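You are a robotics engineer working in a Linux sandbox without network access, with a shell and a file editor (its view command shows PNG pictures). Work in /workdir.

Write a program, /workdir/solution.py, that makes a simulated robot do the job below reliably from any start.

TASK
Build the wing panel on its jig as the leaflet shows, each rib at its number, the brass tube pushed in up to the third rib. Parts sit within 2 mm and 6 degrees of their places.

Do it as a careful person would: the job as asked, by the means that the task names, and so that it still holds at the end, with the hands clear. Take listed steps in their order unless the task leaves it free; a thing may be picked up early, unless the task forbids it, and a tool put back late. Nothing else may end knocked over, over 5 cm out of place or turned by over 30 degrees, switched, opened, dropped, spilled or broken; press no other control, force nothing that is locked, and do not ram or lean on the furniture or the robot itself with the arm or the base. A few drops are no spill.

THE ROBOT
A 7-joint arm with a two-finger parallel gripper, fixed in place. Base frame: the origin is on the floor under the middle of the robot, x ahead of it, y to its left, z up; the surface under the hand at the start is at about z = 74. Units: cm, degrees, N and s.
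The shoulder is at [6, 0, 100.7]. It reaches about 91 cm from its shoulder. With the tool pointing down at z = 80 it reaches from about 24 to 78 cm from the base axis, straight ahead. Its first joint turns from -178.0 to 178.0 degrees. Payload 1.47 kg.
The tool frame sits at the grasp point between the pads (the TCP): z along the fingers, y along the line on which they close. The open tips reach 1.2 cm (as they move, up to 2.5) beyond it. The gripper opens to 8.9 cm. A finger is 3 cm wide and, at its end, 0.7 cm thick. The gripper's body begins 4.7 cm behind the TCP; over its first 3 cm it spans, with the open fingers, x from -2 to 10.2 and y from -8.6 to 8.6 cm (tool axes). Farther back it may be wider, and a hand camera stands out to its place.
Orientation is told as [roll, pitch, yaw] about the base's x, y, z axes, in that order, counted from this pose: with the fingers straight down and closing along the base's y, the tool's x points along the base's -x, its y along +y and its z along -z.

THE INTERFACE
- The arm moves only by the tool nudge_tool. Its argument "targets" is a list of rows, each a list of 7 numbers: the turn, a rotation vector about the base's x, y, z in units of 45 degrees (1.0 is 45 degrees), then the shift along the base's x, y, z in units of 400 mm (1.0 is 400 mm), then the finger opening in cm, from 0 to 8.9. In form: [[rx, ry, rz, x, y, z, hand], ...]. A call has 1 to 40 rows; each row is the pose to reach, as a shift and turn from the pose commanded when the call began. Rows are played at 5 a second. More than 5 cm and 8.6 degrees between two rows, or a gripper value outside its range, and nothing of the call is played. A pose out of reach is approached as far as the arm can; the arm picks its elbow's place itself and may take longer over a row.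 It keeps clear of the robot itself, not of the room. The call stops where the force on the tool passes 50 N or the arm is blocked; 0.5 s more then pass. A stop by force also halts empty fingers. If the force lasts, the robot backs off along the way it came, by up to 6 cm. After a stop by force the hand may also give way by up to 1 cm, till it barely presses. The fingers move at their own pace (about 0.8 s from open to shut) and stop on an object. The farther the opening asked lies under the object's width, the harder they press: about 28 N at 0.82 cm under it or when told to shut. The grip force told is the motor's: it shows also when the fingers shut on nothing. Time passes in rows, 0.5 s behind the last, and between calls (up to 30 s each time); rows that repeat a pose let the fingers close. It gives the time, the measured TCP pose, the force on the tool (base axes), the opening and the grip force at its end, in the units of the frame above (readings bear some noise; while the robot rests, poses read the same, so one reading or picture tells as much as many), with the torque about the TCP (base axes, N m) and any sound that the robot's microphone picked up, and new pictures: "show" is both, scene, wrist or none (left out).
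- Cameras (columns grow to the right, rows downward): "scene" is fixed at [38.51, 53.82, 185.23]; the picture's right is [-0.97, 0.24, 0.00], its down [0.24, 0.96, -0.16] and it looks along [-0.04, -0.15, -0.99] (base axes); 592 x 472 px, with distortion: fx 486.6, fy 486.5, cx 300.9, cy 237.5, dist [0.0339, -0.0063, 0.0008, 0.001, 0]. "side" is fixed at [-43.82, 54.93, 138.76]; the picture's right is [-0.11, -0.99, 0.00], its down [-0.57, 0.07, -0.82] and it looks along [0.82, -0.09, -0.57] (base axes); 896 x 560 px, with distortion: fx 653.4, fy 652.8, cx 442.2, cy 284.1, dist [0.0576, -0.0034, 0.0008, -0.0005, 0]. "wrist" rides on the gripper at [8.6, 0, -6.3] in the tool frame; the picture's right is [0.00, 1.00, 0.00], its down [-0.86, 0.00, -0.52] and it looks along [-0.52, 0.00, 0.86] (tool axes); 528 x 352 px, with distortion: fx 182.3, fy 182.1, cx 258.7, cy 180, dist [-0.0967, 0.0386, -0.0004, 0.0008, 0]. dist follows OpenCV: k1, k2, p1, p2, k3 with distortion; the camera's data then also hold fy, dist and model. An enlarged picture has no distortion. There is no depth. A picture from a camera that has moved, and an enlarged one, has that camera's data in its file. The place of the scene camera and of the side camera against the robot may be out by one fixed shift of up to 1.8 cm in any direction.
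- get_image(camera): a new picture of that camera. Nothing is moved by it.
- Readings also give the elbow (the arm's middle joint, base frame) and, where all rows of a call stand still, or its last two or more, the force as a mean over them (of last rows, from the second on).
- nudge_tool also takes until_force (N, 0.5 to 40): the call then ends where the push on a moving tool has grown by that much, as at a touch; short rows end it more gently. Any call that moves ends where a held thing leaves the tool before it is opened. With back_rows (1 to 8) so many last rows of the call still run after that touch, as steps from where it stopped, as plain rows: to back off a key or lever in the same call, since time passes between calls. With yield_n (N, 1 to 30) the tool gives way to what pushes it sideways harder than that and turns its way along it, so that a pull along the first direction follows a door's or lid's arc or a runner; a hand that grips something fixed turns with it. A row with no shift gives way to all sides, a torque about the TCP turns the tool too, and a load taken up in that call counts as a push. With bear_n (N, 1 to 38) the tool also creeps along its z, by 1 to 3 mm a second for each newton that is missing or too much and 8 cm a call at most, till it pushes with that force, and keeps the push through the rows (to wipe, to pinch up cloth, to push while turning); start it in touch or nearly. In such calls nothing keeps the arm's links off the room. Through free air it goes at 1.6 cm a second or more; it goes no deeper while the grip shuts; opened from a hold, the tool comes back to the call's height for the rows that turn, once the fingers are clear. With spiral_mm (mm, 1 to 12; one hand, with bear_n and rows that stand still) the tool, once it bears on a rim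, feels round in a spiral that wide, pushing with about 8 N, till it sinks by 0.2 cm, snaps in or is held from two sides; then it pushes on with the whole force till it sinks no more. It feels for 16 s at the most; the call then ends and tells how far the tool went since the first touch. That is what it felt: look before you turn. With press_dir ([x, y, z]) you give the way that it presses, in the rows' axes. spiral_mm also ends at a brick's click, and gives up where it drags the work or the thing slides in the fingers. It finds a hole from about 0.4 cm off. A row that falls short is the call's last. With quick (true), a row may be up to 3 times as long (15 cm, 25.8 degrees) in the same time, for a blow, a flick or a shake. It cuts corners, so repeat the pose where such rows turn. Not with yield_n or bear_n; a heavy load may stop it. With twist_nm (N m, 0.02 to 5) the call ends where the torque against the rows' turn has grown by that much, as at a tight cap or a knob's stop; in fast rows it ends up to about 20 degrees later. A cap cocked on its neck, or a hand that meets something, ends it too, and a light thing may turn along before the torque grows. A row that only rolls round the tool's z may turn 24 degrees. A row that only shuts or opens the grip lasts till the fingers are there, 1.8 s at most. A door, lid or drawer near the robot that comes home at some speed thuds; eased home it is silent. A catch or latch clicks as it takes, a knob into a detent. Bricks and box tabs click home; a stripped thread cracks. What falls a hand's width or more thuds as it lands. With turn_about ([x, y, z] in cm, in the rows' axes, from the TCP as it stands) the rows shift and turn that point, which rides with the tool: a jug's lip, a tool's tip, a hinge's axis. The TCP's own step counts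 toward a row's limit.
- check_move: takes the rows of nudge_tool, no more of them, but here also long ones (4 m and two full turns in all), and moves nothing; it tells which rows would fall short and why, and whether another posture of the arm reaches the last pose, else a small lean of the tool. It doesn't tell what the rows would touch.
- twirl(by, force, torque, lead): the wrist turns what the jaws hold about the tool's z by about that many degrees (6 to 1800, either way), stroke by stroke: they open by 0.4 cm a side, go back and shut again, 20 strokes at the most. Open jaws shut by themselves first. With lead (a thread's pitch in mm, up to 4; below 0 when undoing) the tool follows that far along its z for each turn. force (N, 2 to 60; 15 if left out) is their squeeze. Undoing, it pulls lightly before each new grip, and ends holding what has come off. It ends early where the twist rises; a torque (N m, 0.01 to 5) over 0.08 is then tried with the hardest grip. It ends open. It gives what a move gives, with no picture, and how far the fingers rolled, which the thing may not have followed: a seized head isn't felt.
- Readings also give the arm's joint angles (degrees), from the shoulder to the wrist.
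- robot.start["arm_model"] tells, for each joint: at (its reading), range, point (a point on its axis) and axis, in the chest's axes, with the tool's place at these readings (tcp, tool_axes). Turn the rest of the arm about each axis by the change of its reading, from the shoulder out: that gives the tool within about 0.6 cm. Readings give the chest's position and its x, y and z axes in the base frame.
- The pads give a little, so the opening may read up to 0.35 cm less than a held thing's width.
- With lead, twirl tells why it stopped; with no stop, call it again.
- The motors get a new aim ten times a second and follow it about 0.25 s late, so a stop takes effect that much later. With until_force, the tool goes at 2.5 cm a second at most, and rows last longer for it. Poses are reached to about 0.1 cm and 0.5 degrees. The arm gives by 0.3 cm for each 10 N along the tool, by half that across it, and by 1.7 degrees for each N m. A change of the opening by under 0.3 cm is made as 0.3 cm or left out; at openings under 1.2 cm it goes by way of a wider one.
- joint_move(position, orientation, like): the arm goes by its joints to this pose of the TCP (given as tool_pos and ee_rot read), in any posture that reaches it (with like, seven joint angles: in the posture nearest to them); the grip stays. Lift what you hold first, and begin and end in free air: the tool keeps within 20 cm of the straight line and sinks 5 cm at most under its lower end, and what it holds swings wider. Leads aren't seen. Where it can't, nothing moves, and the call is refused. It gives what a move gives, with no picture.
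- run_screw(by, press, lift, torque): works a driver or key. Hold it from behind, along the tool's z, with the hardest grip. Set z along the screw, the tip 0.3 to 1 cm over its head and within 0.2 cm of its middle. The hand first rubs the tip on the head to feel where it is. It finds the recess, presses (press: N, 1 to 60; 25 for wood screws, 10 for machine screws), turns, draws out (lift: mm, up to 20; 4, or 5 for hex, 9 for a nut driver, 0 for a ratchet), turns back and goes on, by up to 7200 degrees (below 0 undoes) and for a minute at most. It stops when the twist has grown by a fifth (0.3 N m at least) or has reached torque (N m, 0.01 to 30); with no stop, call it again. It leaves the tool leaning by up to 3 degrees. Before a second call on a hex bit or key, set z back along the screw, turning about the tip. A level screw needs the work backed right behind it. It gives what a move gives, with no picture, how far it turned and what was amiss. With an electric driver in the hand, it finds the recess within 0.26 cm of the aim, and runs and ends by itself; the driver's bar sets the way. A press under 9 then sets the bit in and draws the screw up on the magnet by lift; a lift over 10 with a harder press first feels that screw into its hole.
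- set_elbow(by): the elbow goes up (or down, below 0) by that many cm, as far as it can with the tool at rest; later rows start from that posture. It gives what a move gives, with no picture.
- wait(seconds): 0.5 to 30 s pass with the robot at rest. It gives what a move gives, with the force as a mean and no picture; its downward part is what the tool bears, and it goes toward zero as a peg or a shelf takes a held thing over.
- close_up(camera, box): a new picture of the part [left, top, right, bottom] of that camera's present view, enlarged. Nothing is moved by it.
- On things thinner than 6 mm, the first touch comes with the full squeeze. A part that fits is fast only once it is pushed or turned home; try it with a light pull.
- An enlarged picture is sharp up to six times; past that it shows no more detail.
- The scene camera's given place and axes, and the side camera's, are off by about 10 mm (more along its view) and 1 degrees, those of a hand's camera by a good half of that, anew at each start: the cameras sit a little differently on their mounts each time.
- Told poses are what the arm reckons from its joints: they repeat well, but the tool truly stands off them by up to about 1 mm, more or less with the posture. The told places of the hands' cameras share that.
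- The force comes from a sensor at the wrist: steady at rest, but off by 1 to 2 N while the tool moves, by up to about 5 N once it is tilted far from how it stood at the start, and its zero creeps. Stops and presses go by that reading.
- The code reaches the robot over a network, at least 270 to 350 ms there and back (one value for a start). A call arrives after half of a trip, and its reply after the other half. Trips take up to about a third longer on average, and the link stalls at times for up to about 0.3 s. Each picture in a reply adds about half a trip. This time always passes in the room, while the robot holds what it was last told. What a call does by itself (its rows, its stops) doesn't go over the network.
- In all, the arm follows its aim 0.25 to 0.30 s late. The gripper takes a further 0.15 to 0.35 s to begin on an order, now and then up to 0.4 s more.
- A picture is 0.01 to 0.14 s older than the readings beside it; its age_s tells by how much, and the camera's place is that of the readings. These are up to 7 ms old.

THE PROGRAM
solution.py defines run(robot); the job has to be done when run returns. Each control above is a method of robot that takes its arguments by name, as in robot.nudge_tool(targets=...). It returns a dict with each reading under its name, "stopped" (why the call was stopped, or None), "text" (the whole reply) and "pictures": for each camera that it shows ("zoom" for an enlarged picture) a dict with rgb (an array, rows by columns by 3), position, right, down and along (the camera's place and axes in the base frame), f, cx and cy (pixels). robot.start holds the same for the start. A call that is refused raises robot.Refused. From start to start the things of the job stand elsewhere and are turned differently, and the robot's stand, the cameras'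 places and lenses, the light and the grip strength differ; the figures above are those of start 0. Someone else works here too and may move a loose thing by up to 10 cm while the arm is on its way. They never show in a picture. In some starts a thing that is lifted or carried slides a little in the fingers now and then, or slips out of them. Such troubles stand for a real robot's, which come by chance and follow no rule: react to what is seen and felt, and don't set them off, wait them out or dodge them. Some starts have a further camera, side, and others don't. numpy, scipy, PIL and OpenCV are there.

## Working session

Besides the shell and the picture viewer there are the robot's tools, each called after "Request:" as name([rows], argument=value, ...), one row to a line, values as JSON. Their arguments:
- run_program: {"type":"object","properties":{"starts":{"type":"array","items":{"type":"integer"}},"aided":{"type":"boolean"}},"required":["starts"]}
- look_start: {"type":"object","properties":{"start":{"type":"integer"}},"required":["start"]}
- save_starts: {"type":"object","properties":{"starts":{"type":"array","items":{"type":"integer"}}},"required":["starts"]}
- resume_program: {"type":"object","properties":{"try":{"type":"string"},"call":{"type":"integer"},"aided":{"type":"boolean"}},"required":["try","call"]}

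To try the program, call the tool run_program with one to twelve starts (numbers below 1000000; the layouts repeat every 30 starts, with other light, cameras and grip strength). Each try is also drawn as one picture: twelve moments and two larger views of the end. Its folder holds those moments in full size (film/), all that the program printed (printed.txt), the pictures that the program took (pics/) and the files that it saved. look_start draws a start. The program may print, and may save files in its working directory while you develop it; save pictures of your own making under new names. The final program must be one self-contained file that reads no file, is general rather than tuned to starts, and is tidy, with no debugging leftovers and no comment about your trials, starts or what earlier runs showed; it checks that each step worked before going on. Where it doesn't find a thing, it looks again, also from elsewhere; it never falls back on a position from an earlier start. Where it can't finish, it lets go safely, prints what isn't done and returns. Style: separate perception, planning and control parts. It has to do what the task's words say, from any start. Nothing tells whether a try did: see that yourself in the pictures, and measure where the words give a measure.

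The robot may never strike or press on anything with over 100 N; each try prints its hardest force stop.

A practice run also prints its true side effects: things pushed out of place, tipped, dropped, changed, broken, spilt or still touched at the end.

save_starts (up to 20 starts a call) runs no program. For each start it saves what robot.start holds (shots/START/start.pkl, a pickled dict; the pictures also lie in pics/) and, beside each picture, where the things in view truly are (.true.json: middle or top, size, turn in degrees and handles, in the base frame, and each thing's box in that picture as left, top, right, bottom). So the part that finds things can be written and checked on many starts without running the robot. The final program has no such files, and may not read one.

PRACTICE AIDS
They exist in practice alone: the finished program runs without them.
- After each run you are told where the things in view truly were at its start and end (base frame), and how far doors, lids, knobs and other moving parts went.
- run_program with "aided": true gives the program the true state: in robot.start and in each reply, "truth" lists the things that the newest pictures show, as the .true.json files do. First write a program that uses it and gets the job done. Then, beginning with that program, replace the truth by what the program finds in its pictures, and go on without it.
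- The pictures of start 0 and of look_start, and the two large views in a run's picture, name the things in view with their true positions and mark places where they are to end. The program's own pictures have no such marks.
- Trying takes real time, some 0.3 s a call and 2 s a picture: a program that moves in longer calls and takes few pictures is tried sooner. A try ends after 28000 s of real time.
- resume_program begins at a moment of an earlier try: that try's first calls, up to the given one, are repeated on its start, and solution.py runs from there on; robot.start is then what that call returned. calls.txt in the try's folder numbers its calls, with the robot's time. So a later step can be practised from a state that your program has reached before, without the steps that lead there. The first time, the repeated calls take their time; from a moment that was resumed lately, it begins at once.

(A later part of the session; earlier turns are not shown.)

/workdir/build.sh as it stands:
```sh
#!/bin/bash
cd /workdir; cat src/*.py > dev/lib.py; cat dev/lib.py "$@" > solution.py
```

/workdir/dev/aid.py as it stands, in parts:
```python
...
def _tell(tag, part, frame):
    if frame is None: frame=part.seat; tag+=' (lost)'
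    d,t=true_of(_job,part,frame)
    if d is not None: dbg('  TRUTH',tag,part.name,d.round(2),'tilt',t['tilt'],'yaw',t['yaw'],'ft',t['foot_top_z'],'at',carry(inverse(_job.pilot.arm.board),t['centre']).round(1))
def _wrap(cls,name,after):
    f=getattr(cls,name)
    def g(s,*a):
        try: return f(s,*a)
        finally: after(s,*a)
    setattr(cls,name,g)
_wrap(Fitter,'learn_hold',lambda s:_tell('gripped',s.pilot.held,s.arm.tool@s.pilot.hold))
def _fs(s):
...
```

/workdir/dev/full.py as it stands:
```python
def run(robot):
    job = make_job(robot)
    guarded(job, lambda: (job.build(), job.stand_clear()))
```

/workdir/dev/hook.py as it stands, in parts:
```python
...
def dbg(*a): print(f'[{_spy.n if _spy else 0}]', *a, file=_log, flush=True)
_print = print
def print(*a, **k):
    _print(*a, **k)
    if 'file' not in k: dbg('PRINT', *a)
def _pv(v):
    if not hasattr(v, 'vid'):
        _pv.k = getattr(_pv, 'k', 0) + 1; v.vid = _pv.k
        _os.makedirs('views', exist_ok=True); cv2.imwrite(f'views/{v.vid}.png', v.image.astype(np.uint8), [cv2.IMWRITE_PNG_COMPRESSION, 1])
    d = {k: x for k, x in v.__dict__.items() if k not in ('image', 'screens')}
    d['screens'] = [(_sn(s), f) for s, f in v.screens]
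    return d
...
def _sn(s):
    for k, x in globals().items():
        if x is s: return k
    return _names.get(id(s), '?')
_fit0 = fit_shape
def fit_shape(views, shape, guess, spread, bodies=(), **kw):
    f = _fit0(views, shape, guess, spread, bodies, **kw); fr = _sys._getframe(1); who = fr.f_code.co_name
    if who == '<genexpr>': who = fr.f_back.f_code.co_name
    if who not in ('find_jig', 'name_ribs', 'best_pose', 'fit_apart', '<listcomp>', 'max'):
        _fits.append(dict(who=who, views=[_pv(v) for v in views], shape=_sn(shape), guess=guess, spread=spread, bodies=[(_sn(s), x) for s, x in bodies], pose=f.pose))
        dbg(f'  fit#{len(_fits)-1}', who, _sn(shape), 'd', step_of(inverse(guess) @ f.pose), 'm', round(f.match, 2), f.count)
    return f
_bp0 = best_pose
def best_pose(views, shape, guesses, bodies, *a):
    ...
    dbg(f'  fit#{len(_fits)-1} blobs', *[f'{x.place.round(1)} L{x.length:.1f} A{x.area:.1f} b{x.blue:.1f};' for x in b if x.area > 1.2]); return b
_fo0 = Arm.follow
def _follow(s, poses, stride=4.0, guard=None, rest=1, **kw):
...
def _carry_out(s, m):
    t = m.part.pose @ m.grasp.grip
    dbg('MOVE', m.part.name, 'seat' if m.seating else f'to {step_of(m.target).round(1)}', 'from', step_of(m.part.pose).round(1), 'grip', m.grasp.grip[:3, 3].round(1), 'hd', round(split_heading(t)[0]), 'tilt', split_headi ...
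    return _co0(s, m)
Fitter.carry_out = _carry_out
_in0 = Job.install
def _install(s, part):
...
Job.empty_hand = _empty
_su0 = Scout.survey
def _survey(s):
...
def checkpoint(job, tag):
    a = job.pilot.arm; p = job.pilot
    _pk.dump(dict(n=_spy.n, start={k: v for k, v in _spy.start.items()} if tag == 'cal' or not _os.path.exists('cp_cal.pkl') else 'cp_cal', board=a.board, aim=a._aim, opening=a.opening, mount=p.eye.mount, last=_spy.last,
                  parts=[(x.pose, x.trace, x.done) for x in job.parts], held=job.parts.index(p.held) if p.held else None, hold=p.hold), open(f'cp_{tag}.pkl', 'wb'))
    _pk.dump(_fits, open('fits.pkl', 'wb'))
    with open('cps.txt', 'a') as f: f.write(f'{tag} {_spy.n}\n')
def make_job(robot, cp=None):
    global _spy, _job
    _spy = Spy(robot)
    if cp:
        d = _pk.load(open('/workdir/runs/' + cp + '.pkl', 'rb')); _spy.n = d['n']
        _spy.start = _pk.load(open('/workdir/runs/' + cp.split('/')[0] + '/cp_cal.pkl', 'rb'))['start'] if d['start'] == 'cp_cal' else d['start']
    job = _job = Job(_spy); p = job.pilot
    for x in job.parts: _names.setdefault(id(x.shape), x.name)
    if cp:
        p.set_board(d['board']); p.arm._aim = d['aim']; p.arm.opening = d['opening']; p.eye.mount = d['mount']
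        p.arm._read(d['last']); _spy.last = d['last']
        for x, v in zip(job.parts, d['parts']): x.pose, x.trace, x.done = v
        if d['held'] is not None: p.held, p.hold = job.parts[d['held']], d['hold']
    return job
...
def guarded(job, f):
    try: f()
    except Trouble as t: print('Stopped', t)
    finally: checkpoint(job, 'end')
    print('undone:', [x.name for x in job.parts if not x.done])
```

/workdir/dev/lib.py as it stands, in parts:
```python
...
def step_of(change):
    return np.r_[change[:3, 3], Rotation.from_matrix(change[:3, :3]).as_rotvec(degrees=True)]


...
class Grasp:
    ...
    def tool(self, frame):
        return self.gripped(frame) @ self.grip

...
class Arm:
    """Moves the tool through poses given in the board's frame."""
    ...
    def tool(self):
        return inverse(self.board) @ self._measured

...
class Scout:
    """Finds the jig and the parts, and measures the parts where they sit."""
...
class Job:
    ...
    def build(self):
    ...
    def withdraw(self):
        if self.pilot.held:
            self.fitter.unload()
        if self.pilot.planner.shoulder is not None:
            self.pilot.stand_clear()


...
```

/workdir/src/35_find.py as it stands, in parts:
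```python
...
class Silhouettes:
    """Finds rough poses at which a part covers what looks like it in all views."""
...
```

```bash
cd /workdir && python3 - <<'E'
import re
h=open('dev/hook.py').read()
a=h.index("_bp0 = best_pose"); b=h.index("_fo0 = Arm.follow")
h=h[:a]+'''_lo0 = locate
def locate(views, part, guess, bodies):
    global _quiet
    t = _time.process_time(); _quiet += 1
    try: f = _lo0(views, part, guess, bodies)
    finally: _quiet -= 1
    _fits.append(dict(who='locate', views=[_pv(v) for v in views], shape=_sn(part.shape), part=part.name, guess=guess, spread=None, bodies=[(_sn(s), x) for s, x in bodies], pose=guess if f is None else f))
    dbg(f'  fit#{len(_fits)-1} locate', part.name, 'guess', step_of(guess).round(1), '->', None if f is None else step_of(f).round(1), 't', round(_time.process_time() - t, 1)); return f
_si0 = Silhouettes.__init__
def _si(s, views, part, bodies):
    if not _quiet:
        _fits.append(dict(who='search', views=[_pv(v) for v in views], part=part.name, bodies=[(_sn(x), y) for x, y in bodies])); dbg(f'  fit#{len(_fits)-1} search', part.name)
    _si0(s, views, part, bodies)
Silhouettes.__init__ = _si
'''+h[b:]
h=h.replace("_fit0 = fit_shape\n","_fit0 = fit_shape; _quiet = 0\n")
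h=h.replace("""    if who not in ('find_jig', 'name_ribs', 'best_pose', 'fit_apart', '<listcomp>', 'max'):""","""    if not _quiet and who not in ('find_jig', 'name_ribs', 'best_pose', 'fit_apart', '<listcomp>', 'max'):""")
h=h.replace("""    if who == '<genexpr>': who = fr.f_back.f_code.co_name
""","""    if who == '<genexpr>': who = fr.f_back.f_code.co_name
    if who in ('fit_widening', 'fit_ends'): who = who[4:8] + '/' + fr.f_back.f_back.f_code.co_name
""")
h=h.replace("""'seat' if m.seating else f'to {step_of(m.target).round(1)}'""","""m.action if m.action == 'seat' else f'{m.action} to {step_of(m.target).round(1)}'""")
h=h.replace("t = m.part.pose @ m.grasp.grip","t = m.grasp.tool(m.part.pose)")
a=h.index("_in0 = Job.install"); b=h.index("_su0 = Scout.survey")
h=h[:a]+'''_in0 = Job.advance
def _advance(s, part):
    checkpoint(s, f'{s.parts.index(part)}_{s.steps[part]}'); dbg('==', part.name, 'step', s.steps[part], 'clock', _spy.clock, 'cpu', round(_time.process_time()), 'joints', np.round(s.pilot.arm.joints)); _in0(s, part)
Job.advance = _advance
'''+h[b:]
h=h.replace("held=job.parts.index(p.held) if p.held else None, hold=p.hold)","held=job.parts.index(p.held) if p.held else None, hold=p.hold, shaken=job.shaken, biases=job.fitter.biases, pushed=job.fitter.pushed_to)")
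h=h.replace("        if d['held'] is not None: p.held","        job.shaken, job.fitter.biases, job.fitter.pushed_to = d['shaken'], d['biases'], d['pushed']\n        if d['held'] is not None: p.held")
h=h.replace("""    except Trouble as t: print('Stopped', t)
""","""    except Trouble as t: print('Stopped', t)
    except Exception:
        import traceback; dbg(traceback.format_exc()); _print(traceback.format_exc()[-600:])
""")
open('dev/hook.py','w').write(h)
a=open('dev/aid.py').read()
i=a.index("_wrap(Fitter,'learn_hold'")
a=a[:i]+'''_wrap(Fitter,'grip',lambda s,m:s.pilot.held and _tell('gripped',s.pilot.held,s.arm.tool@s.pilot.hold))
_wrap(Pilot,'jig_offset',lambda s:s.held and _tell('in hand',s.held,s.arm.tool@s.hold))
_wrap(Fitter,'sight_closely',lambda s,p:_tell('sighted',p,p.pose))
_wrap(Scout,'examine',lambda s,p,g:_tell('examined',p,p.pose))
_wrap(Scout,'inspect',lambda s,ps:[_tell('inspected '+('OK' if p.done else 'BAD'),p,p.pose) for p in ps])
STEPS_PER_PART=12
'''
open('dev/aid.py','w').write(a)
open('dev/full.py','w').write('''def run(robot):
    job = make_job(robot)
    guarded(job, lambda: (job.build(), job.withdraw()))
''')
E
cat > dev/sh.sh <<'E'
#!/bin/bash
grep -v jig_offset /workdir/runs/$1/debug.txt | awk '/TRUTH|PRINT|!!|MOVE|inspect|locate|search|move ok|TOUCH|Error|File|FORCED/' | cut -c1-${W:-190}
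E
sed -n 40,112p src/35_find.py
```

```text
def calibrate(sightings, mount, level):
    """The camera's true pose on the tool and the board's correction, from pairs of a view and
    the jig's pose in it. `level` is the correction of the board's height, found by touch."""
    scans = [EdgeScan([view], JIG, jig, (), np.zeros(6)) for view, jig in sightings]
    marks = [scan.marks(np.zeros(scan.count), 0.7) for scan in scans]

    def unpack(values):
        return mount @ motion(values[:6]), motion(np.r_[values[6:8], level, 0, 0, values[8]])

    def misfit(values):
        camera, board = unpack(values)
        return np.concatenate([weights * (scan.offsets(view.camera @ inverse(view.tool @ camera) @ board) - found)
                               for (view, _), scan, (found, weights) in zip(sightings, scans, marks)])

    rough = least_squares(misfit, np.zeros(9))
    return unpack(least_squares(misfit, rough.x, loss="cauchy", f_scale=0.7).x)


def name_ribs(sightings, ribs):
    """Tells by their outlines which rib stands where. `sightings` maps a stand to its views."""
    found = {}
    for x, views in sightings.items():
        fits = [fit_shape(views, rib.shape, shift(x, STAND_LINE, STAND_FLOOR), resting_play(rib), FURNITURE)
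                for rib in ribs]
        fit, rib = max(zip(fits, ribs), key=lambda pair: pair[0].match)
        if fit.match > max(0.55, found[rib].match if rib in found else 0):
            found[rib] = fit
    return {rib: fit.pose for rib, fit in found.items()}


def scan_rack(view):
    """The rods on the rack, as pairs of kind and rough pose."""
    grid = plane_grid(-10.0, 10.0, -16.4, -4.6, RACK_TOP + 0.4, 0.05)
    colours = np.median(view.colours(view.project(grid)), axis=1)
    labels, count = ndimage.label(ndimage.binary_opening(~is_green(colours), np.ones(7)))
    rods = []
    for label in range(1, count + 1):
        red, _, blue = np.median(colours[labels == label], axis=0)
        kind, side = ("spar", 0.6) if red > 1.3 * blue and red > 90 else ("stringer", 0.5)
        rods.append((kind, shift(0, grid[labels == label, 0, 1].mean(), RACK_TOP + side / 2)))
    return rods


def ground_points(view):
    """Where the line of sight through every second pixel of an enlarged picture meets the ground."""
    u, v = np.meshgrid(np.arange(0, view.size[0], 2), np.arange(0, view.size[1], 2))
    rays = np.dstack([(np.dstack([u, v]) - view.centre) / view.focal, np.ones(u.shape)]) @ view.camera[:3, :3].T
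    eye = view.camera[:3, 3]
    hits = [eye + rays * (level - eye[2]) / np.minimum(rays[..., 2:], -0.05) for level in (TABLE_Z, 0.0, JIG_TOP)]
    points, levels = hits[0], np.full(u.shape, TABLE_Z)
    for hit, level in zip(hits[1:], (0.0, JIG_TOP)):
        there = ground_height(hit[..., 0], hit[..., 1]) == level
        points[there], levels[there] = hit[there], level
    return points, levels


def likeness(view, kind, bodies):
    """For every second pixel: 1 where it may show a part of that kind, below 0 where it
    shows something else, and 0 where a known body is in the way."""
    points, levels = ground_points(view)
    free = view.sees(points.reshape(-1, 3), bodies).reshape(levels.shape)
    off_board = (np.abs(points[..., :2]) - BOARD.most[:2]).max(axis=2)
    free &= (np.abs(off_board - 0.4) > 0.8) & (points[..., 0] < BENCH_END) & (points[..., 1] > TABLE.least[1])
    scale = view.focal[0] / 2 / np.median(np.linalg.norm(points - view.camera[:3, 3], axis=2))      # cells in a cm
    free = ndimage.binary_erosion(free, iterations=1 + int(0.1 * scale), border_value=1)
    colours = cv2.GaussianBlur(view.image, (0, 0), 0.8)[::2, ::2]
    red, green, blue = np.moveaxis(colours, -1, 0)
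    foreign = (levels == 0) & ~is_green(colours)
    warmth = np.log((red + 12) / (blue + 12))
    for level in (TABLE_Z, JIG_TOP):
        here = free & (levels == level)
```

```bash
cd /workdir && ./build.sh dev/hook.py dev/aid.py dev/full.py && python3 -m pyflakes solution.py 2>/dev/null | head; nproc
```

```text
2
```

Request:
run_program(starts=[0,3], aided=true)

```text
start 0: the program ran to its end; ended at 1436 s after 732 calls; force stops 0; side effects: none; picture: runs/015_start0/film.png
truly, at the start (base frame, cm): panel rib middle [62.7, 27.8, 77.3], turned -45.0 degrees; panel rib middle [19.0, 70.9, 77.3], turned -45.0 degrees; panel rib middle [11.4, 78.0, 77.3], turned -45.0 degrees; panel rib middle [69.2, 19.6, 77.3], turned -45.0 degrees; panel rib middle [21.9, 66.4, 77.3], turned -45.0 degrees; panel rib middle [65.0, 22.8, 77.3], turned -45.0 degrees; panel rib middle [14.0, 73.3, 77.3], turned -45.0 degrees; panel rib middle [57.1, 29.6, 77.3], turned -45.0 degrees; spruce spar middle [26.0, 34.5, 77.0], turned -45.0 degrees; spruce spar middle [28.2, 36.7, 77.0], turned -45.0 degrees; carbon stringer middle [30.4, 38.9, 76.9], turned -45.0 degrees; carbon stringer middle [32.6, 41.1, 76.9], turned -45.0 degrees; servo mount middle [40.7, 24.8, 76.0], turned 153.0 degrees; aileron servo middle [69.7, 8.3, 74.6], turned -123.0 degrees; joiner tube middle [6.4, 60.1, 76.9], turned -45.0 degrees; wing board middle [36.8, 45.3, 75.5], turned -45.0 degrees
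truly, at the end (base frame, cm): panel rib middle [30.7, 61.5, 79.3], turned -45.0 degrees; panel rib middle [33.6, 58.1, 79.3], turned -45.0 degrees; panel rib middle [36.6, 54.6, 79.3], turned -45.0 degrees; panel rib middle [39.5, 51.2, 79.3], turned -45.0 degrees; panel rib middle [42.4, 47.7, 79.3], turned -45.0 degrees; panel rib middle [45.3, 44.3, 79.3], turned -45.0 degrees; panel rib middle [48.2, 40.8, 79.3], turned -45.0 degrees; panel rib middle [51.2, 37.4, 79.3], turned -45.0 degrees; spruce spar middle [39.1, 47.6, 80.2], turned -45.0 degrees; spruce spar middle [39.0, 47.7, 78.4], turned -45.0 degrees; carbon stringer middle [36.9, 45.4, 79.8], turned -45.0 degrees; carbon stringer middle [42.1, 50.5, 79.3], turned -45.0 degrees; servo mount middle [40.6, 49.2, 79.0], turned 135.0 degrees; aileron servo middle [40.6, 49.2, 79.6], turned -45.0 degrees; joiner tube middle [28.8, 55.6, 79.1], turned -45.0 degrees; wing board middle [36.8, 45.3, 75.5], turned -45.0 degrees
undone: []

start 3: the program ran to its end; ended at 1215 s after 659 calls; force stops 0; side effects: none; picture: runs/015_start3/film.png
truly, at the start (base frame, cm): panel rib middle [59.1, 24.2, 77.3], turned -45.0 degrees; panel rib middle [15.5, 67.4, 77.3], turned -45.0 degrees; panel rib middle [7.8, 74.5, 77.3], turned -45.0 degrees; panel rib middle [65.7, 16.1, 77.3], turned -45.0 degrees; panel rib middle [18.3, 62.9, 77.3], turned -45.0 degrees; panel rib middle [61.5, 19.2, 77.3], turned -45.0 degrees; panel rib middle [10.5, 69.7, 77.3], turned -45.0 degrees; panel rib middle [53.6, 26.0, 77.3], turned -45.0 degrees; spruce spar middle [22.5, 31.0, 77.0], turned -45.0 degrees; spruce spar middle [24.7, 33.2, 77.0], turned -45.0 degrees; carbon stringer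 middle [26.9, 35.4, 76.9], turned -45.0 degrees; carbon stringer middle [29.1, 37.6, 76.9], turned -45.0 degrees; servo mount middle [66.4, 27.9, 76.0], turned 46.0 degrees; aileron servo middle [54.2, 6.2, 76.9], turned -70.0 degrees; joiner tube middle [2.8, 56.6, 76.9], turned -45.0 degrees; wing board middle [33.2, 41.7, 75.5], turned -45.0 degrees
truly, at the end (base frame, cm): panel rib middle [27.3, 58.0, 79.3], turned -45.0 degrees; panel rib middle [30.2, 54.6, 79.3], turned -45.0 degrees; panel rib middle [33.1, 51.1, 79.3], turned -45.0 degrees; panel rib middle [36.0, 47.7, 79.3], turned -45.0 degrees; panel rib middle [38.9, 44.2, 79.3], turned -45.0 degrees; panel rib middle [41.9, 40.8, 79.3], turned -45.0 degrees; panel rib middle [44.8, 37.3, 79.3], turned -45.0 degrees; panel rib middle [47.7, 33.9, 79.3], turned -45.0 degrees; spruce spar middle [35.8, 43.9, 80.2], turned -45.0 degrees; spruce spar middle [35.5, 44.1, 78.4], turned -45.0 degrees; carbon stringer middle [33.5, 41.8, 79.9], turned -45.0 degrees; carbon stringer middle [38.6, 47.0, 79.4], turned -45.0 degrees; servo mount middle [37.1, 45.5, 79.0], turned 135.0 degrees; aileron servo middle [37.2, 45.5, 79.6], turned -45.0 degrees; joiner tube middle [25.2, 52.2, 79.1], turned -45.0 degrees; wing jig middle [37.8, 46.3, 77.1], turned -45.0 degrees
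views, part.shape, guess, spread, bodies)
  File "solution.py", line 620, in fit_widening
    near = fit_shape(views, shape, guess, spread, bodies)
  File "solution.py", line 2120, in fit_shape
    f = _fit0(views, shape, guess, spread, bodies, **kw); fr = _sys._getframe(1); who = fr.f_code.co_name
  File "solution.py", line 606, in fit_shape
    scan = EdgeScan(views, shape, fit.pose, bodies, share * spread[:6])
  File "solution.py", line 495, in __init__
    self.chosen, along, outward = zip(*picked)
    ^^^^^^^^^^^^^^^^^^^^^^^^^^^
ValueError: not enough values to unpack (expected 3, got 0)

undone: ['rib W1', 'upper spar']
```

```bash
cd /workdir; cat runs/015_start3/printed.txt | head -30; W=170 dev/sh.sh 015_start3 | tail -n 75
```

```text
views, part.shape, guess, spread, bodies)
  File "solution.py", line 620, in fit_widening
    near = fit_shape(views, shape, guess, spread, bodies)
  File "solution.py", line 2120, in fit_shape
    f = _fit0(views, shape, guess, spread, bodies, **kw); fr = _sys._getframe(1); who = fr.f_code.co_name
  File "solution.py", line 606, in fit_shape
    scan = EdgeScan(views, shape, fit.pose, bodies, share * spread[:6])
  File "solution.py", line 495, in __init__
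    self.chosen, along, outward = zip(*picked)
    ^^^^^^^^^^^^^^^^^^^^^^^^^^^
ValueError: not enough values to unpack (expected 3, got 0)

undone: ['rib W1', 'upper spar']
[621]   fit#171 wide/inspect rib W3 d [ 0.04  0.04 -0.04  0.02  0.39  0.05] m 0.58 1455
[621]   fit#172 wide/inspect rib W3 d [ 0.04  0.03 -0.04  0.02  0.4   0.05] m 0.58 1455
[621]   fit#173 wide/inspect rib W4 d [ 0.03  0.02 -0.04 -0.09  0.54  0.13] m 0.59 1144
[621]   fit#174 wide/inspect rib W4 d [ 0.02  0.02 -0.03 -0.18  0.79  0.04] m 0.59 1149
[621]   fit#175 wide/inspect rib W5 d [ 0.06  0.03 -0.04 -0.24  0.16  0.18] m 0.59 1133
[621]   fit#176 wide/inspect rib W5 d [ 0.06  0.02 -0.05 -0.23  0.05  0.17] m 0.59 1133
[621]   fit#177 wide/inspect rib W6 d [ 0.06  0.   -0.02 -0.27 -0.05  0.11] m 0.59 1274
[621]   fit#178 wide/inspect rib W6 d [ 0.06  0.   -0.02 -0.29 -0.04  0.1 ] m 0.59 1279
[621]   fit#179 wide/inspect rib W7 d [ 0.01  0.02 -0.   -0.42  0.95 -0.01] m 0.54 988
[621]   fit#180 wide/inspect rib W7 d [ 0.01  0.01 -0.   -0.39  0.99 -0.01] m 0.54 984
[621]   fit#181 wide/inspect rib W8 d [ 0.02  0.02  0.03 -0.64  0.49  0.21] m 0.55 643
[621]   fit#182 wide/inspect rib W8 d [ 0.04  0.02  0.05 -0.92  0.14  0.25] m 0.55 653
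[621]   fit#183 wide/inspect servo mount d [ 0.08  0.01 -0.06 -0.54  0.28  0.38] m 0.7 780
[621]   fit#184 wide/inspect servo d [ 0.11  0.03 -0.05 -0.24  0.38 -0.27] m 0.58 929
[621]   fit#185 wide/inspect servo d [ 0.11  0.03 -0.05 -0.32  0.31 -0.17] m 0.58 926
[621]   fit#186 wide/inspect rear stringer d [ 0.15  0.02  0.02 -0.   -0.05 -0.14] m 0.63 3070
[621]   fit#187 wide/inspect rear stringer d [ 0.15  0.02  0.02 -0.   -0.04 -0.14] m 0.63 3068
[621]   fit#188 ends/inspect ? d [ 0.02 -0.    0.    0.    0.    0.  ] m 0.45 37
[621]   fit#189 wide/inspect rear stringer d [ 0.18  0.02 -0.02  0.   -0.05 -0.08] m 0.74 2368
[621]   fit#190 ends/inspect ? d [ 0.01 -0.   -0.    0.    0.    0.  ] m 0.53 37
[621]   fit#191 wide/inspect lower spar d [ 0.23  0.   -0.06  0.   -0.08 -0.11] m 0.73 2935
[621]   fit#192 ends/inspect ? d [-0.  0. -0.  0.  0.  0.] m 0.51 48
[621]   fit#193 wide/inspect joiner tube d [-0.15  0.04 -0.02  0.   -0.03 -0.14] m 0.6 364
[621]   fit#194 wide/inspect joiner tube d [ 3.29  0.04 -0.2  -0.   -0.22 -0.01] m 0.44 383
[621]   fit#195 ends/inspect ? d [ 0.01  0.   -0.    0.    0.    0.  ] m 0.47 25
[621]   TRUTH inspected OK lower spar [-0.25 -0.23 -0.08] tilt 0 yaw -45.0 ft [78.1, 78.7] at [-0.1  3.2  2.9]
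[621]   TRUTH inspected BAD rib W1 [-0.16 -0.07  0.03] tilt 4 yaw -45.0 ft [78.1, 80.5] at [-15.8   7.2   3.8]
[621]   TRUTH inspected OK rib W2 [-0.12 -0.06  0.05] tilt 0 yaw -45.0 ft [78.1, 80.5] at [-11.3   6.8   3.8]
[621]   TRUTH inspected OK rib W3 [-0.07 -0.13  0.06] tilt 0 yaw -45.0 ft [78.1, 80.5] at [-6.8  6.4  3.8]
[621]   TRUTH inspected OK rib W4 [-0.1  -0.09  0.07] tilt 0 yaw -45.0 ft [78.1, 80.5] at [-2.3  6.1  3.8]
[621]   TRUTH inspected OK rib W5 [-0.1  -0.13  0.08] tilt 0 yaw -45.0 ft [78.1, 80.5] at [2.2 5.6 3.8]
[621]   TRUTH inspected OK rib W6 [-0.07 -0.01  0.05] tilt 0 yaw -45.0 ft [78.1, 80.5] at [6.7 5.4 3.8]
[621]   TRUTH inspected OK rib W7 [-0.02 -0.07  0.04] tilt 0 yaw -45.0 ft [78.1, 80.5] at [11.3  5.   3.8]
[621]   TRUTH inspected OK rib W8 [-0.06 -0.05  0.01] tilt 0 yaw -45.0 ft [78.1, 80.5] at [15.7  4.6  3.8]
[621]   TRUTH inspected OK servo mount [-0.07 -0.12  0.01] tilt 0 yaw 135.0 ft [78.5, 79.6] at [0.  5.3 3.5]
[621]   TRUTH inspected OK servo [-0.02 -0.07  0.09] tilt 0 yaw -45.0 ft [78.2, 81.0] at [0.1 5.4 4.1]
[621]   TRUTH inspected BAD rear stringer [-0.15 -0.11  0.05] tilt 0 yaw -45.0 ft [79.1, 79.6] at [0.  7.4 3.9]
[621]   TRUTH inspected BAD front stringer [-0.1  -0.09  0.09] tilt 0 yaw -45.0 ft [79.6, 80.1] at [0.1 0.1 4.4]
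[621]   TRUTH inspected BAD upper spar [ 0.   -0.06  0.06] tilt 0 yaw -45.0 ft [79.9, 80.5] at [0.2 3.2 4.7]
[621]   TRUTH inspected BAD joiner tube [-0.09 -0.16 -0.06] tilt 15 yaw -45.0 ft [78.8, 79.5] at [-13.1   1.6   3.6]
[627]   fit#198 wide/inspect joiner tube d [-0.1   0.02 -0.04 -0.    0.04 -0.1 ] m 0.64 254
[627]   fit#199 wide/inspect joiner tube d [ 0.66  0.02 -0.06 -0.    0.11 -0.15] m 0.57 225
[627]   fit#200 ends/inspect ? d [ 0.01 -0.   -0.    0.    0.    0.  ] m 0.56 28
[627]   TRUTH inspected OK joiner tube [-0.14 -0.14 -0.04] tilt 15 yaw -45.0 ft [78.8, 79.5] at [-13.1   1.6   3.6]
[639]   fit#205 wide/inspect lower spar d [ 0.3  -0.   -0.03 -0.    0.12 -0.15] m 0.68 1021
[639]   fit#206 wide/inspect lower spar d [ 0.3  -0.   -0.03 -0.    0.12 -0.15] m 0.68 1020
[639]   fit#207 ends/inspect ? d [-0. -0. -0.  0.  0.  0.] m 0.55 28
[639]   TRUTH inspected BAD upper spar [-0.07 -0.06  0.03] tilt 0 yaw -45.0 ft [79.9, 80.5] at [0.2 3.2 4.7]
[640]   !! out of reach, approached as far as the arm can: row 2 (row 2: joint 1 at its end (1 is at the shoulder); short by 2.2 cm and 0.0 degrees)
[649]   fit#211 wide/inspect rear stringer d [ 0.11  0.02 -0.01  0.    0.01 -0.08] m 0.65 751
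[649]   fit#212 wide/inspect rear stringer d [ 0.11  0.02 -0.01  0.    0.01 -0.08] m 0.65 752
[649]   fit#213 ends/inspect ? d [-0.01  0.   -0.    0.    0.    0.  ] m 0.49 16
[649]   TRUTH inspected OK front stringer [-0.   -0.09  0.08] tilt 0 yaw -45.0 ft [79.6, 80.1] at [0.1 0.1 4.4]
[650]   !! out of reach, approached as far as the arm can: row 3 (row 3: joint 1 at its end (1 is at the shoulder); short by 2.7 cm and 0.0 degrees)
[657]   !! out of reach, approached as far as the arm can: row 10 (row 10: joint 1 at its end (1 is at the shoulder); short by 0.3 cm and 2.0 degrees)
[657]   fit#216 wide/inspect rear stringer d [ 0.12  0.04 -0.11 -0.   -0.07 -0.11] m 0.78 487
[657]   fit#217 ends/inspect ? d [-0.  0. -0.  0.  0.  0.] m 0.71 10
[657]   TRUTH inspected OK rear stringer [-0.11 -0.13  0.18] tilt 0 yaw -45.0 ft [79.1, 79.6] at [0.  7.4 3.9]
[658]   !! out of reach, approached as far as the arm can: row 2 (row 2: joint 1 at its end (1 is at the shoulder); short by 3.3 cm and 5.0 degrees)
[659]   !! out of reach, approached as far as the arm can: row 2 (row 2: joint 1 at its end (1 is at the shoulder); short by 3.1 cm and 5.0 degrees)
[659]   TRUTH inspected BAD rib W1 [-0.16 -0.07  0.03] tilt 4 yaw -45.0 ft [78.1, 80.5] at [-15.8   7.2   3.8]
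  File "solution.py", line 2187, in guarded
  File "solution.py", line 2219, in <lambda>
  File "solution.py", line 2065, in build
  File "solution.py", line 1816, in review
    self.inspect([part])
  File "solution.py", line 2208, in g
  File "solution.py", line 1804, in inspect
  File "solution.py", line 635, in fit_part
  File "solution.py", line 620, in fit_widening
  File "solution.py", line 2120, in fit_shape
  File "solution.py", line 606, in fit_shape
  File "solution.py", line 495, in __init__
ValueError: not enough values to unpack (expected 3, got 0)
[659] PRINT undone: ['rib W1', 'upper spar']
```

```bash
cd /workdir && grep -h '==' runs/015_start3/debug.txt | cut -c1-150; grep -h '==' runs/015_start0/debug.txt | cut -c1-150; grep -h "joint_move" runs/015_start*/calls.txt | cut -c1-200
```

```text
[53] == lower spar step 1 clock 140.1 cpu 37 joints [29. 45. -6. 72.  5. 64. 67.]
[88] == rib W1 step 1 clock 198.8 cpu 40 joints [  3.  50.  60.  82. -39.  87.  21.]
[116] == rib W2 step 1 clock 246.0 cpu 41 joints [ 30.  55.  55.  70. -29.  78.  80.]
[144] == rib W3 step 1 clock 292.0 cpu 43 joints [ 24.  51.  54.  76. -26.  76.  75.]
[172] == rib W4 step 1 clock 340.2 cpu 45 joints [ 20.  46.  50.  81. -21.  74.  70.]
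[200] == rib W5 step 1 clock 388.2 cpu 46 joints [ 15.  44.  49.  84. -20.  74.  65.]
[228] == rib W6 step 1 clock 434.0 cpu 48 joints [ 12.  42.  48.  86. -18.  74.  60.]
[256] == rib W7 step 1 clock 480.1 cpu 49 joints [  8.  40.  46.  87. -17.  74.  56.]
[284] == rib W8 step 1 clock 527.9 cpu 52 joints [  5.  39.  44.  87. -16.  75.  50.]
[312] == servo mount step 1 clock 573.2 cpu 54 joints [  3.  39.  41.  85. -16.  76.  46.]
[339] == servo mount step 2 clock 614.7 cpu 74 joints [  4.   8.  39. 158.   4. -29.  -9.]
[410] == servo step 1 clock 751.5 cpu 77 joints [32. 33. 21. 88.  0. 70. 51.]
[437] == rear stringer step 1 clock 801.3 cpu 79 joints [37. 32. 15. 88.  4. 71. 49.]
[475] == front stringer step 1 clock 866.8 cpu 83 joints [ 16.  52.  48.  66. -33.  91.  15.]
[509] == upper spar step 1 clock 924.1 cpu 86 joints [ -3.  43.  62.  92. -34.  84.  21.]
[543] == joiner tube step 1 clock 982.2 cpu 88 joints [  4.  49.  60.  80. -37.  90.  21.]
[564] == joiner tube step 2 clock 1028.9 cpu 89 joints [ 27.  60.  69.  93. -59.  70. -27.]
[579] == joiner tube step 3 clock 1058.4 cpu 90 joints [  17.    8.   58.  139. -102.   26.  120.]
[60] == lower spar step 1 clock 158.5 cpu 43 joints [ 27.  46. -30.  75.  24.  64.  39.]
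[95] == rib W1 step 1 clock 225.7 cpu 45 joints [ 18.  60.  54.  56. -41.  96.  16.]
[122] == rib W2 step 1 clock 273.1 cpu 47 joints [ 41.  55.  50.  62. -40.  79.  84.]
[148] == rib W3 step 1 clock 317.9 cpu 48 joints [ 37.  63.  50.  47. -30.  89.  70.]
[176] == rib W4 step 1 clock 365.8 cpu 50 joints [ 32.  58.  46.  54. -24.  86.  66.]
[204] == rib W5 step 1 clock 415.0 cpu 51 joints [ 26.  55.  44.  60. -22.  84.  62.]
[232] == rib W6 step 1 clock 461.8 cpu 53 joints [ 21.  54.  46.  62. -24.  85.  60.]
[260] == rib W7 step 1 clock 511.3 cpu 54 joints [ 18.  54.  45.  62. -23.  86.  56.]
[287] == rib W8 step 1 clock 558.9 cpu 56 joints [ 15.  52.  42.  62. -21.  86.  50.]
[315] == servo mount step 1 clock 603.7 cpu 58 joints [ 12.  53.  41.  61. -21.  87.  47.]
[342] == servo mount step 2 clock 646.5 cpu 66 joints [ 64.  12. -27. 146. -24. -24.  20.]
[369] == servo mount step 3 clock 705.9 cpu 69 joints [ 56.  81. -94.  85. -98. -95. 176.]
[417] == servo step 1 clock 800.0 cpu 71 joints [ 57.  46. -16.  64.  22.  83.  40.]
[443] == servo step 2 clock 852.3 cpu 81 joints [ 48.  17. -32. 120.  13.  47.  52.]
[470] == servo step 3 clock 910.6 cpu 93 joints [ 42.  23. -34. 112.  16.  49.  45.]
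[497] == servo step 4 clock 975.4 cpu 104 joints [ 32.  14. -16. 120.   5.  47.  58.]
[535] == rear stringer step 1 clock 1051.3 cpu 107 joints [43. 45.  7. 64.  6. 81. 47.]
[569] == front stringer step 1 clock 1110.8 cpu 111 joints [  7.  49.  56.  78. -41.  74.  20.]
[603] == upper spar step 1 clock 1169.4 cpu 114 joints [ 10.  54.  59.  69. -40.  94.  19.]
[637] == joiner tube step 1 clock 1226.9 cpu 116 joints [ 18.  60.  56.  54. -42.  99.  16.]
[658] == joiner tube step 2 clock 1274.1 cpu 116 joints [ 33.  65.  68.  80. -61.  75. -32.]
[674] == joiner tube step 3 clock 1305.4 cpu 117 joints [  15.   18.   59.  131. -101.   31.  112.]
[689] == joiner tube step 4 clock 1335.8 cpu 119 joints [  26.   14.   47.  131. -100.   27.  113.]
371 718.8 s joint_move
```

```bash
cd /workdir && awk '/== rear stringer step 1/{f=1} f' runs/015_start3/debug.txt | grep -v "jig_offset\|fit#" | head -48 | cut -c1-200
```

```text
[437] == rear stringer step 1 clock 801.3 cpu 79 joints [37. 32. 15. 88.  4. 71. 49.]
[438] MOVE rear stringer seat from [ 0.1 -5.9  1.4 -0.  -0.   0. ] grip [ 4.5 -0.   1.7] hd -180 tilt [-0. -0.  0.] op 1.4
[441]   TRUTH sighted rear stringer [-0.06 -0.11  0.02] tilt 0 yaw -45.0 ft [76.7, 77.2] at [-0.  -6.   1.4]
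[449]   TRUTH gripped rear stringer [-0.06 -0.01  0.12] tilt 0 yaw -46.0 ft [76.7, 77.2] at [-0.  -5.8  1.5]
[453]   TRUTH in hand rear stringer [-0.1  -0.06  0.05] tilt 0 yaw -46.0 ft [83.1, 83.7] at [-0.1  7.5  7.9]
[456]   move TOUCH at [4.46 7.55 6.16] togo [ 0.07 -0.04 -1.65] f [-0.3  0.1  0.5] w 0.48
[461]   move TOUCH at [4.51 7.44 5.47] togo [ 0.02 -0.01 -0.96] f [-0.2  0.8  0.6] w 0.48
[475]   TRUTH inspected OK rear stringer [-0.13 -0.05 -0.05] tilt 0 yaw -45.0 ft [79.1, 79.6] at [0.  7.4 3.8]
[475] == front stringer step 1 clock 866.8 cpu 83 joints [ 16.  52.  48.  66. -33.  91.  15.]
[476] MOVE front stringer seat from [ 0.1 -9.   1.4 -0.   0.   0. ] grip [-0.  -0.   1.7] hd -180 tilt [-0.  0.  0.] op 1.8
[479]   TRUTH sighted front stringer [-0.06 -0.09  0.02] tilt 0 yaw -45.0 ft [76.7, 77.2] at [-0.  -9.1  1.4]
[487]   TRUTH gripped front stringer [ 0.01 -0.06  0.12] tilt 0 yaw -45.0 ft [76.7, 77.2] at [ 0.  -9.   1.5]
[491]   TRUTH in hand front stringer [-0.1  -0.07  0.02] tilt 0 yaw -45.0 ft [83.1, 83.8] at [-0.1  0.2  7.9]
[495]   move TOUCH at [-0.11  0.23  6.01] togo [ 0.08 -0.09 -0.93] f [-0.   0.4  0.9] w 0.48
[509]   TRUTH inspected OK front stringer [-0.05 -0.06 -0.02] tilt 0 yaw -45.0 ft [79.6, 80.1] at [-0.   0.1  4.3]
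[509] == upper spar step 1 clock 924.1 cpu 86 joints [ -3.  43.  62.  92. -34.  84.  21.]
[510] MOVE upper spar seat from [  0.1 -15.2   1.5  -0.   -0.    0. ] grip [ 4.5 -0.   1.7] hd -180 tilt [ 0. -0.  0.] op 1.9
[513]   TRUTH sighted upper spar [-0.08 -0.11  0.07] tilt 0 yaw -45.0 ft [76.7, 77.3] at [ -0.  -15.3   1.5]
[521]   TRUTH gripped upper spar [-0.08  0.01  0.07] tilt 0 yaw -45.0 ft [76.7, 77.3] at [ -0.  -15.1   1.5]
[525]   TRUTH in hand upper spar [-0.09 -0.1  -0.  ] tilt 0 yaw -45.0 ft [83.1, 83.8] at [-0.1  3.3  7.9]
[529]   move TOUCH at [4.47 3.35 6.37] togo [ 0.07 -0.05 -0.96] f [0.  0.  0.8] w 0.6
[543]   TRUTH inspected OK upper spar [-0.14 -0.04  0.05] tilt 0 yaw -45.0 ft [79.9, 80.5] at [-0.1  3.2  4.7]
[543] == joiner tube step 1 clock 982.2 cpu 88 joints [  4.  49.  60.  80. -37.  90.  21.]
[544] MOVE joiner tube seat from [-32.1 -11.1   1.4   0.    0.    0.1] grip [-6.2 -0.   2. ] hd -180 tilt [-0.  0.  0.] op 1.9
[546]   TRUTH sighted joiner tube [-0.2  -0.11  0.09] tilt 15 yaw -45.0 ft [76.5, 77.3] at [-32.1 -11.2   1.4]
[554]   TRUTH gripped joiner tube [-0.13 -0.02  0.09] tilt 15 yaw -45.0 ft [76.5, 77.3] at [-32.  -11.1   1.4]
[558]   TRUTH in hand joiner tube [-0.18 -0.06  0.09] tilt 16 yaw -45.0 ft [82.5, 83.3] at [-23.    1.6   7.4]
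[564] == joiner tube step 2 clock 1028.9 cpu 89 joints [ 27.  60.  69.  93. -59.  70. -27.]
[579]   TRUTH inspected BAD joiner tube [-0.2  -0.07 -0.02] tilt 15 yaw -45.0 ft [78.8, 79.5] at [-13.3   1.7   3.6]
[579] == joiner tube step 3 clock 1058.4 cpu 90 joints [  17.    8.   58.  139. -102.   26.  120.]
[594]   TRUTH inspected OK joiner tube [-0.16 -0.15 -0.02] tilt 15 yaw -45.0 ft [78.8, 79.5] at [-13.1   1.6   3.6]
[621]   TRUTH inspected OK lower spar [-0.25 -0.23 -0.08] tilt 0 yaw -45.0 ft [78.1, 78.7] at [-0.1  3.2  2.9]
[621]   TRUTH inspected BAD rib W1 [-0.16 -0.07  0.03] tilt 4 yaw -45.0 ft [78.1, 80.5] at [-15.8   7.2   3.8]
[621]   TRUTH inspected OK rib W2 [-0.12 -0.06  0.05] tilt 0 yaw -45.0 ft [78.1, 80.5] at [-11.3   6.8   3.8]
[621]   TRUTH inspected OK rib W3 [-0.07 -0.13  0.06] tilt 0 yaw -45.0 ft [78.1, 80.5] at [-6.8  6.4  3.8]
[621]   TRUTH inspected OK rib W4 [-0.1  -0.09  0.07] tilt 0 yaw -45.0 ft [78.1, 80.5] at [-2.3  6.1  3.8]
[621]   TRUTH inspected OK rib W5 [-0.1  -0.13  0.08] tilt 0 yaw -45.0 ft [78.1, 80.5] at [2.2 5.6 3.8]
[621]   TRUTH inspected OK rib W6 [-0.07 -0.01  0.05] tilt 0 yaw -45.0 ft [78.1, 80.5] at [6.7 5.4 3.8]
[621]   TRUTH inspected OK rib W7 [-0.02 -0.07  0.04] tilt 0 yaw -45.0 ft [78.1, 80.5] at [11.3  5.   3.8]
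[621]   TRUTH inspected OK rib W8 [-0.06 -0.05  0.01] tilt 0 yaw -45.0 ft [78.1, 80.5] at [15.7  4.6  3.8]
[621]   TRUTH inspected OK servo mount [-0.07 -0.12  0.01] tilt 0 yaw 135.0 ft [78.5, 79.6] at [0.  5.3 3.5]
[621]   TRUTH inspected OK servo [-0.02 -0.07  0.09] tilt 0 yaw -45.0 ft [78.2, 81.0] at [0.1 5.4 4.1]
[621]   TRUTH inspected BAD rear stringer [-0.15 -0.11  0.05] tilt 0 yaw -45.0 ft [79.1, 79.6] at [0.  7.4 3.9]
[621]   TRUTH inspected BAD front stringer [-0.1  -0.09  0.09] tilt 0 yaw -45.0 ft [79.6, 80.1] at [0.1 0.1 4.4]
[621]   TRUTH inspected BAD upper spar [ 0.   -0.06  0.06] tilt 0 yaw -45.0 ft [79.9, 80.5] at [0.2 3.2 4.7]
[621]   TRUTH inspected BAD joiner tube [-0.09 -0.16 -0.06] tilt 15 yaw -45.0 ft [78.8, 79.5] at [-13.1   1.6   3.6]
[627]   TRUTH inspected OK joiner tube [-0.14 -0.14 -0.04] tilt 15 yaw -45.0 ft [78.8, 79.5] at [-13.1   1.6   3.6]
[639]   TRUTH inspected BAD upper spar [-0.07 -0.06  0.03] tilt 0 yaw -45.0 ft [79.9, 80.5] at [0.2 3.2 4.7]
```

```bash
cd /workdir && ls runs/015_start3 runs/015_start3/pics | head -40; ls runs/015_start3/pics | tail -50 | tr '\n' ' '; sed -n 556,596p runs/015_start3/calls.txt | tr '\n' ';'
```

```text
runs/015_start3:
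calls.txt
cp_0_1.pkl
cp_10_1.pkl
cp_11_1.pkl
cp_12_1.pkl
cp_13_1.pkl
cp_14_1.pkl
cp_14_2.pkl
cp_14_3.pkl
cp_1_1.pkl
cp_2_1.pkl
cp_3_1.pkl
cp_4_1.pkl
cp_5_1.pkl
cp_6_1.pkl
cp_7_1.pkl
cp_8_1.pkl
cp_9_1.pkl
cp_9_2.pkl
cp_cal.pkl
cp_end.pkl
cps.txt
debug.txt
film
film.png
fits.pkl
pics
printed.txt
solution.py
views

runs/015_start3/pics:
000_scene.json
000_scene.png
000_side.json
000_side.png
000_wrist.json
000_wrist.png
003_wrist.json
672_wrist.json 672_wrist.png 674_zoom.json 674_zoom.png 675_wrist.json 675_wrist.png 678_zoom.json 678_zoom.png 679_wrist.json 679_wrist.png 681_zoom.json 681_zoom.png 682_wrist.json 682_wrist.png 684_zoom.json 684_zoom.png 685_wrist.json 685_wrist.png 687_zoom.json 687_zoom.png 688_wrist.json 688_wrist.png 690_zoom.json 690_zoom.png 691_wrist.json 691_wrist.png 693_zoom.json 693_zoom.png 694_wrist.json 694_wrist.png 697_zoom.json 697_zoom.png 698_wrist.json 698_wrist.png 700_zoom.json 700_zoom.png 701_wrist.json 701_wrist.png 703_zoom.json 703_zoom.png 704_wrist.json 704_wrist.png 707_zoom.json 707_zoom.png 708_wrist.json 708_wrist.png 710_zoom.json 710_zoom.png 711_wrist.json 711_wrist.png 556 1006.6 s nudge_tool;557 1009.1 s nudge_tool;558 1009.4 s get_image;559 1011.1 s nudge_tool;560 1012.3 s nudge_tool;561 1013.6 s nudge_tool;562 1022.4 s nudge_tool;563 1027.1 s nudge_tool;564 1028.9 s nudge_tool;565 1030.4 s nudge_tool;566 1032.8 s nudge_tool;567 1035.3 s nudge_tool;568 1038.1 s nudge_tool;569 1039.4 s nudge_tool;570 1040.6 s nudge_tool;571 1045.7 s nudge_tool;572 1047.4 s nudge_tool;573 1048.8 s nudge_tool;574 1054.1 s nudge_tool;575 1054.4 s close_up;576 1054.9 s get_image;577 1058.4 s nudge_tool;578 1058.7 s close_up;579 1059.2 s get_image;580 1064.2 s nudge_tool;581 1066.7 s nudge_tool;582 1069.6 s nudge_tool;583 1070.8 s nudge_tool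;584 1072.1 s nudge_tool;585 1073.3 s nudge_tool;586 1076.2 s nudge_tool;587 1077.8 s nudge_tool;588 1079.3 s nudge_tool;589 1084.3 s nudge_tool;590 1084.7 s close_up;591 1085.2 s get_image;592 1088.7 s nudge_tool;593 1089.0 s close_up;594 1089.5 s get_image;595 1093.1 s nudge_tool;596 1093.4 s close_up;
```

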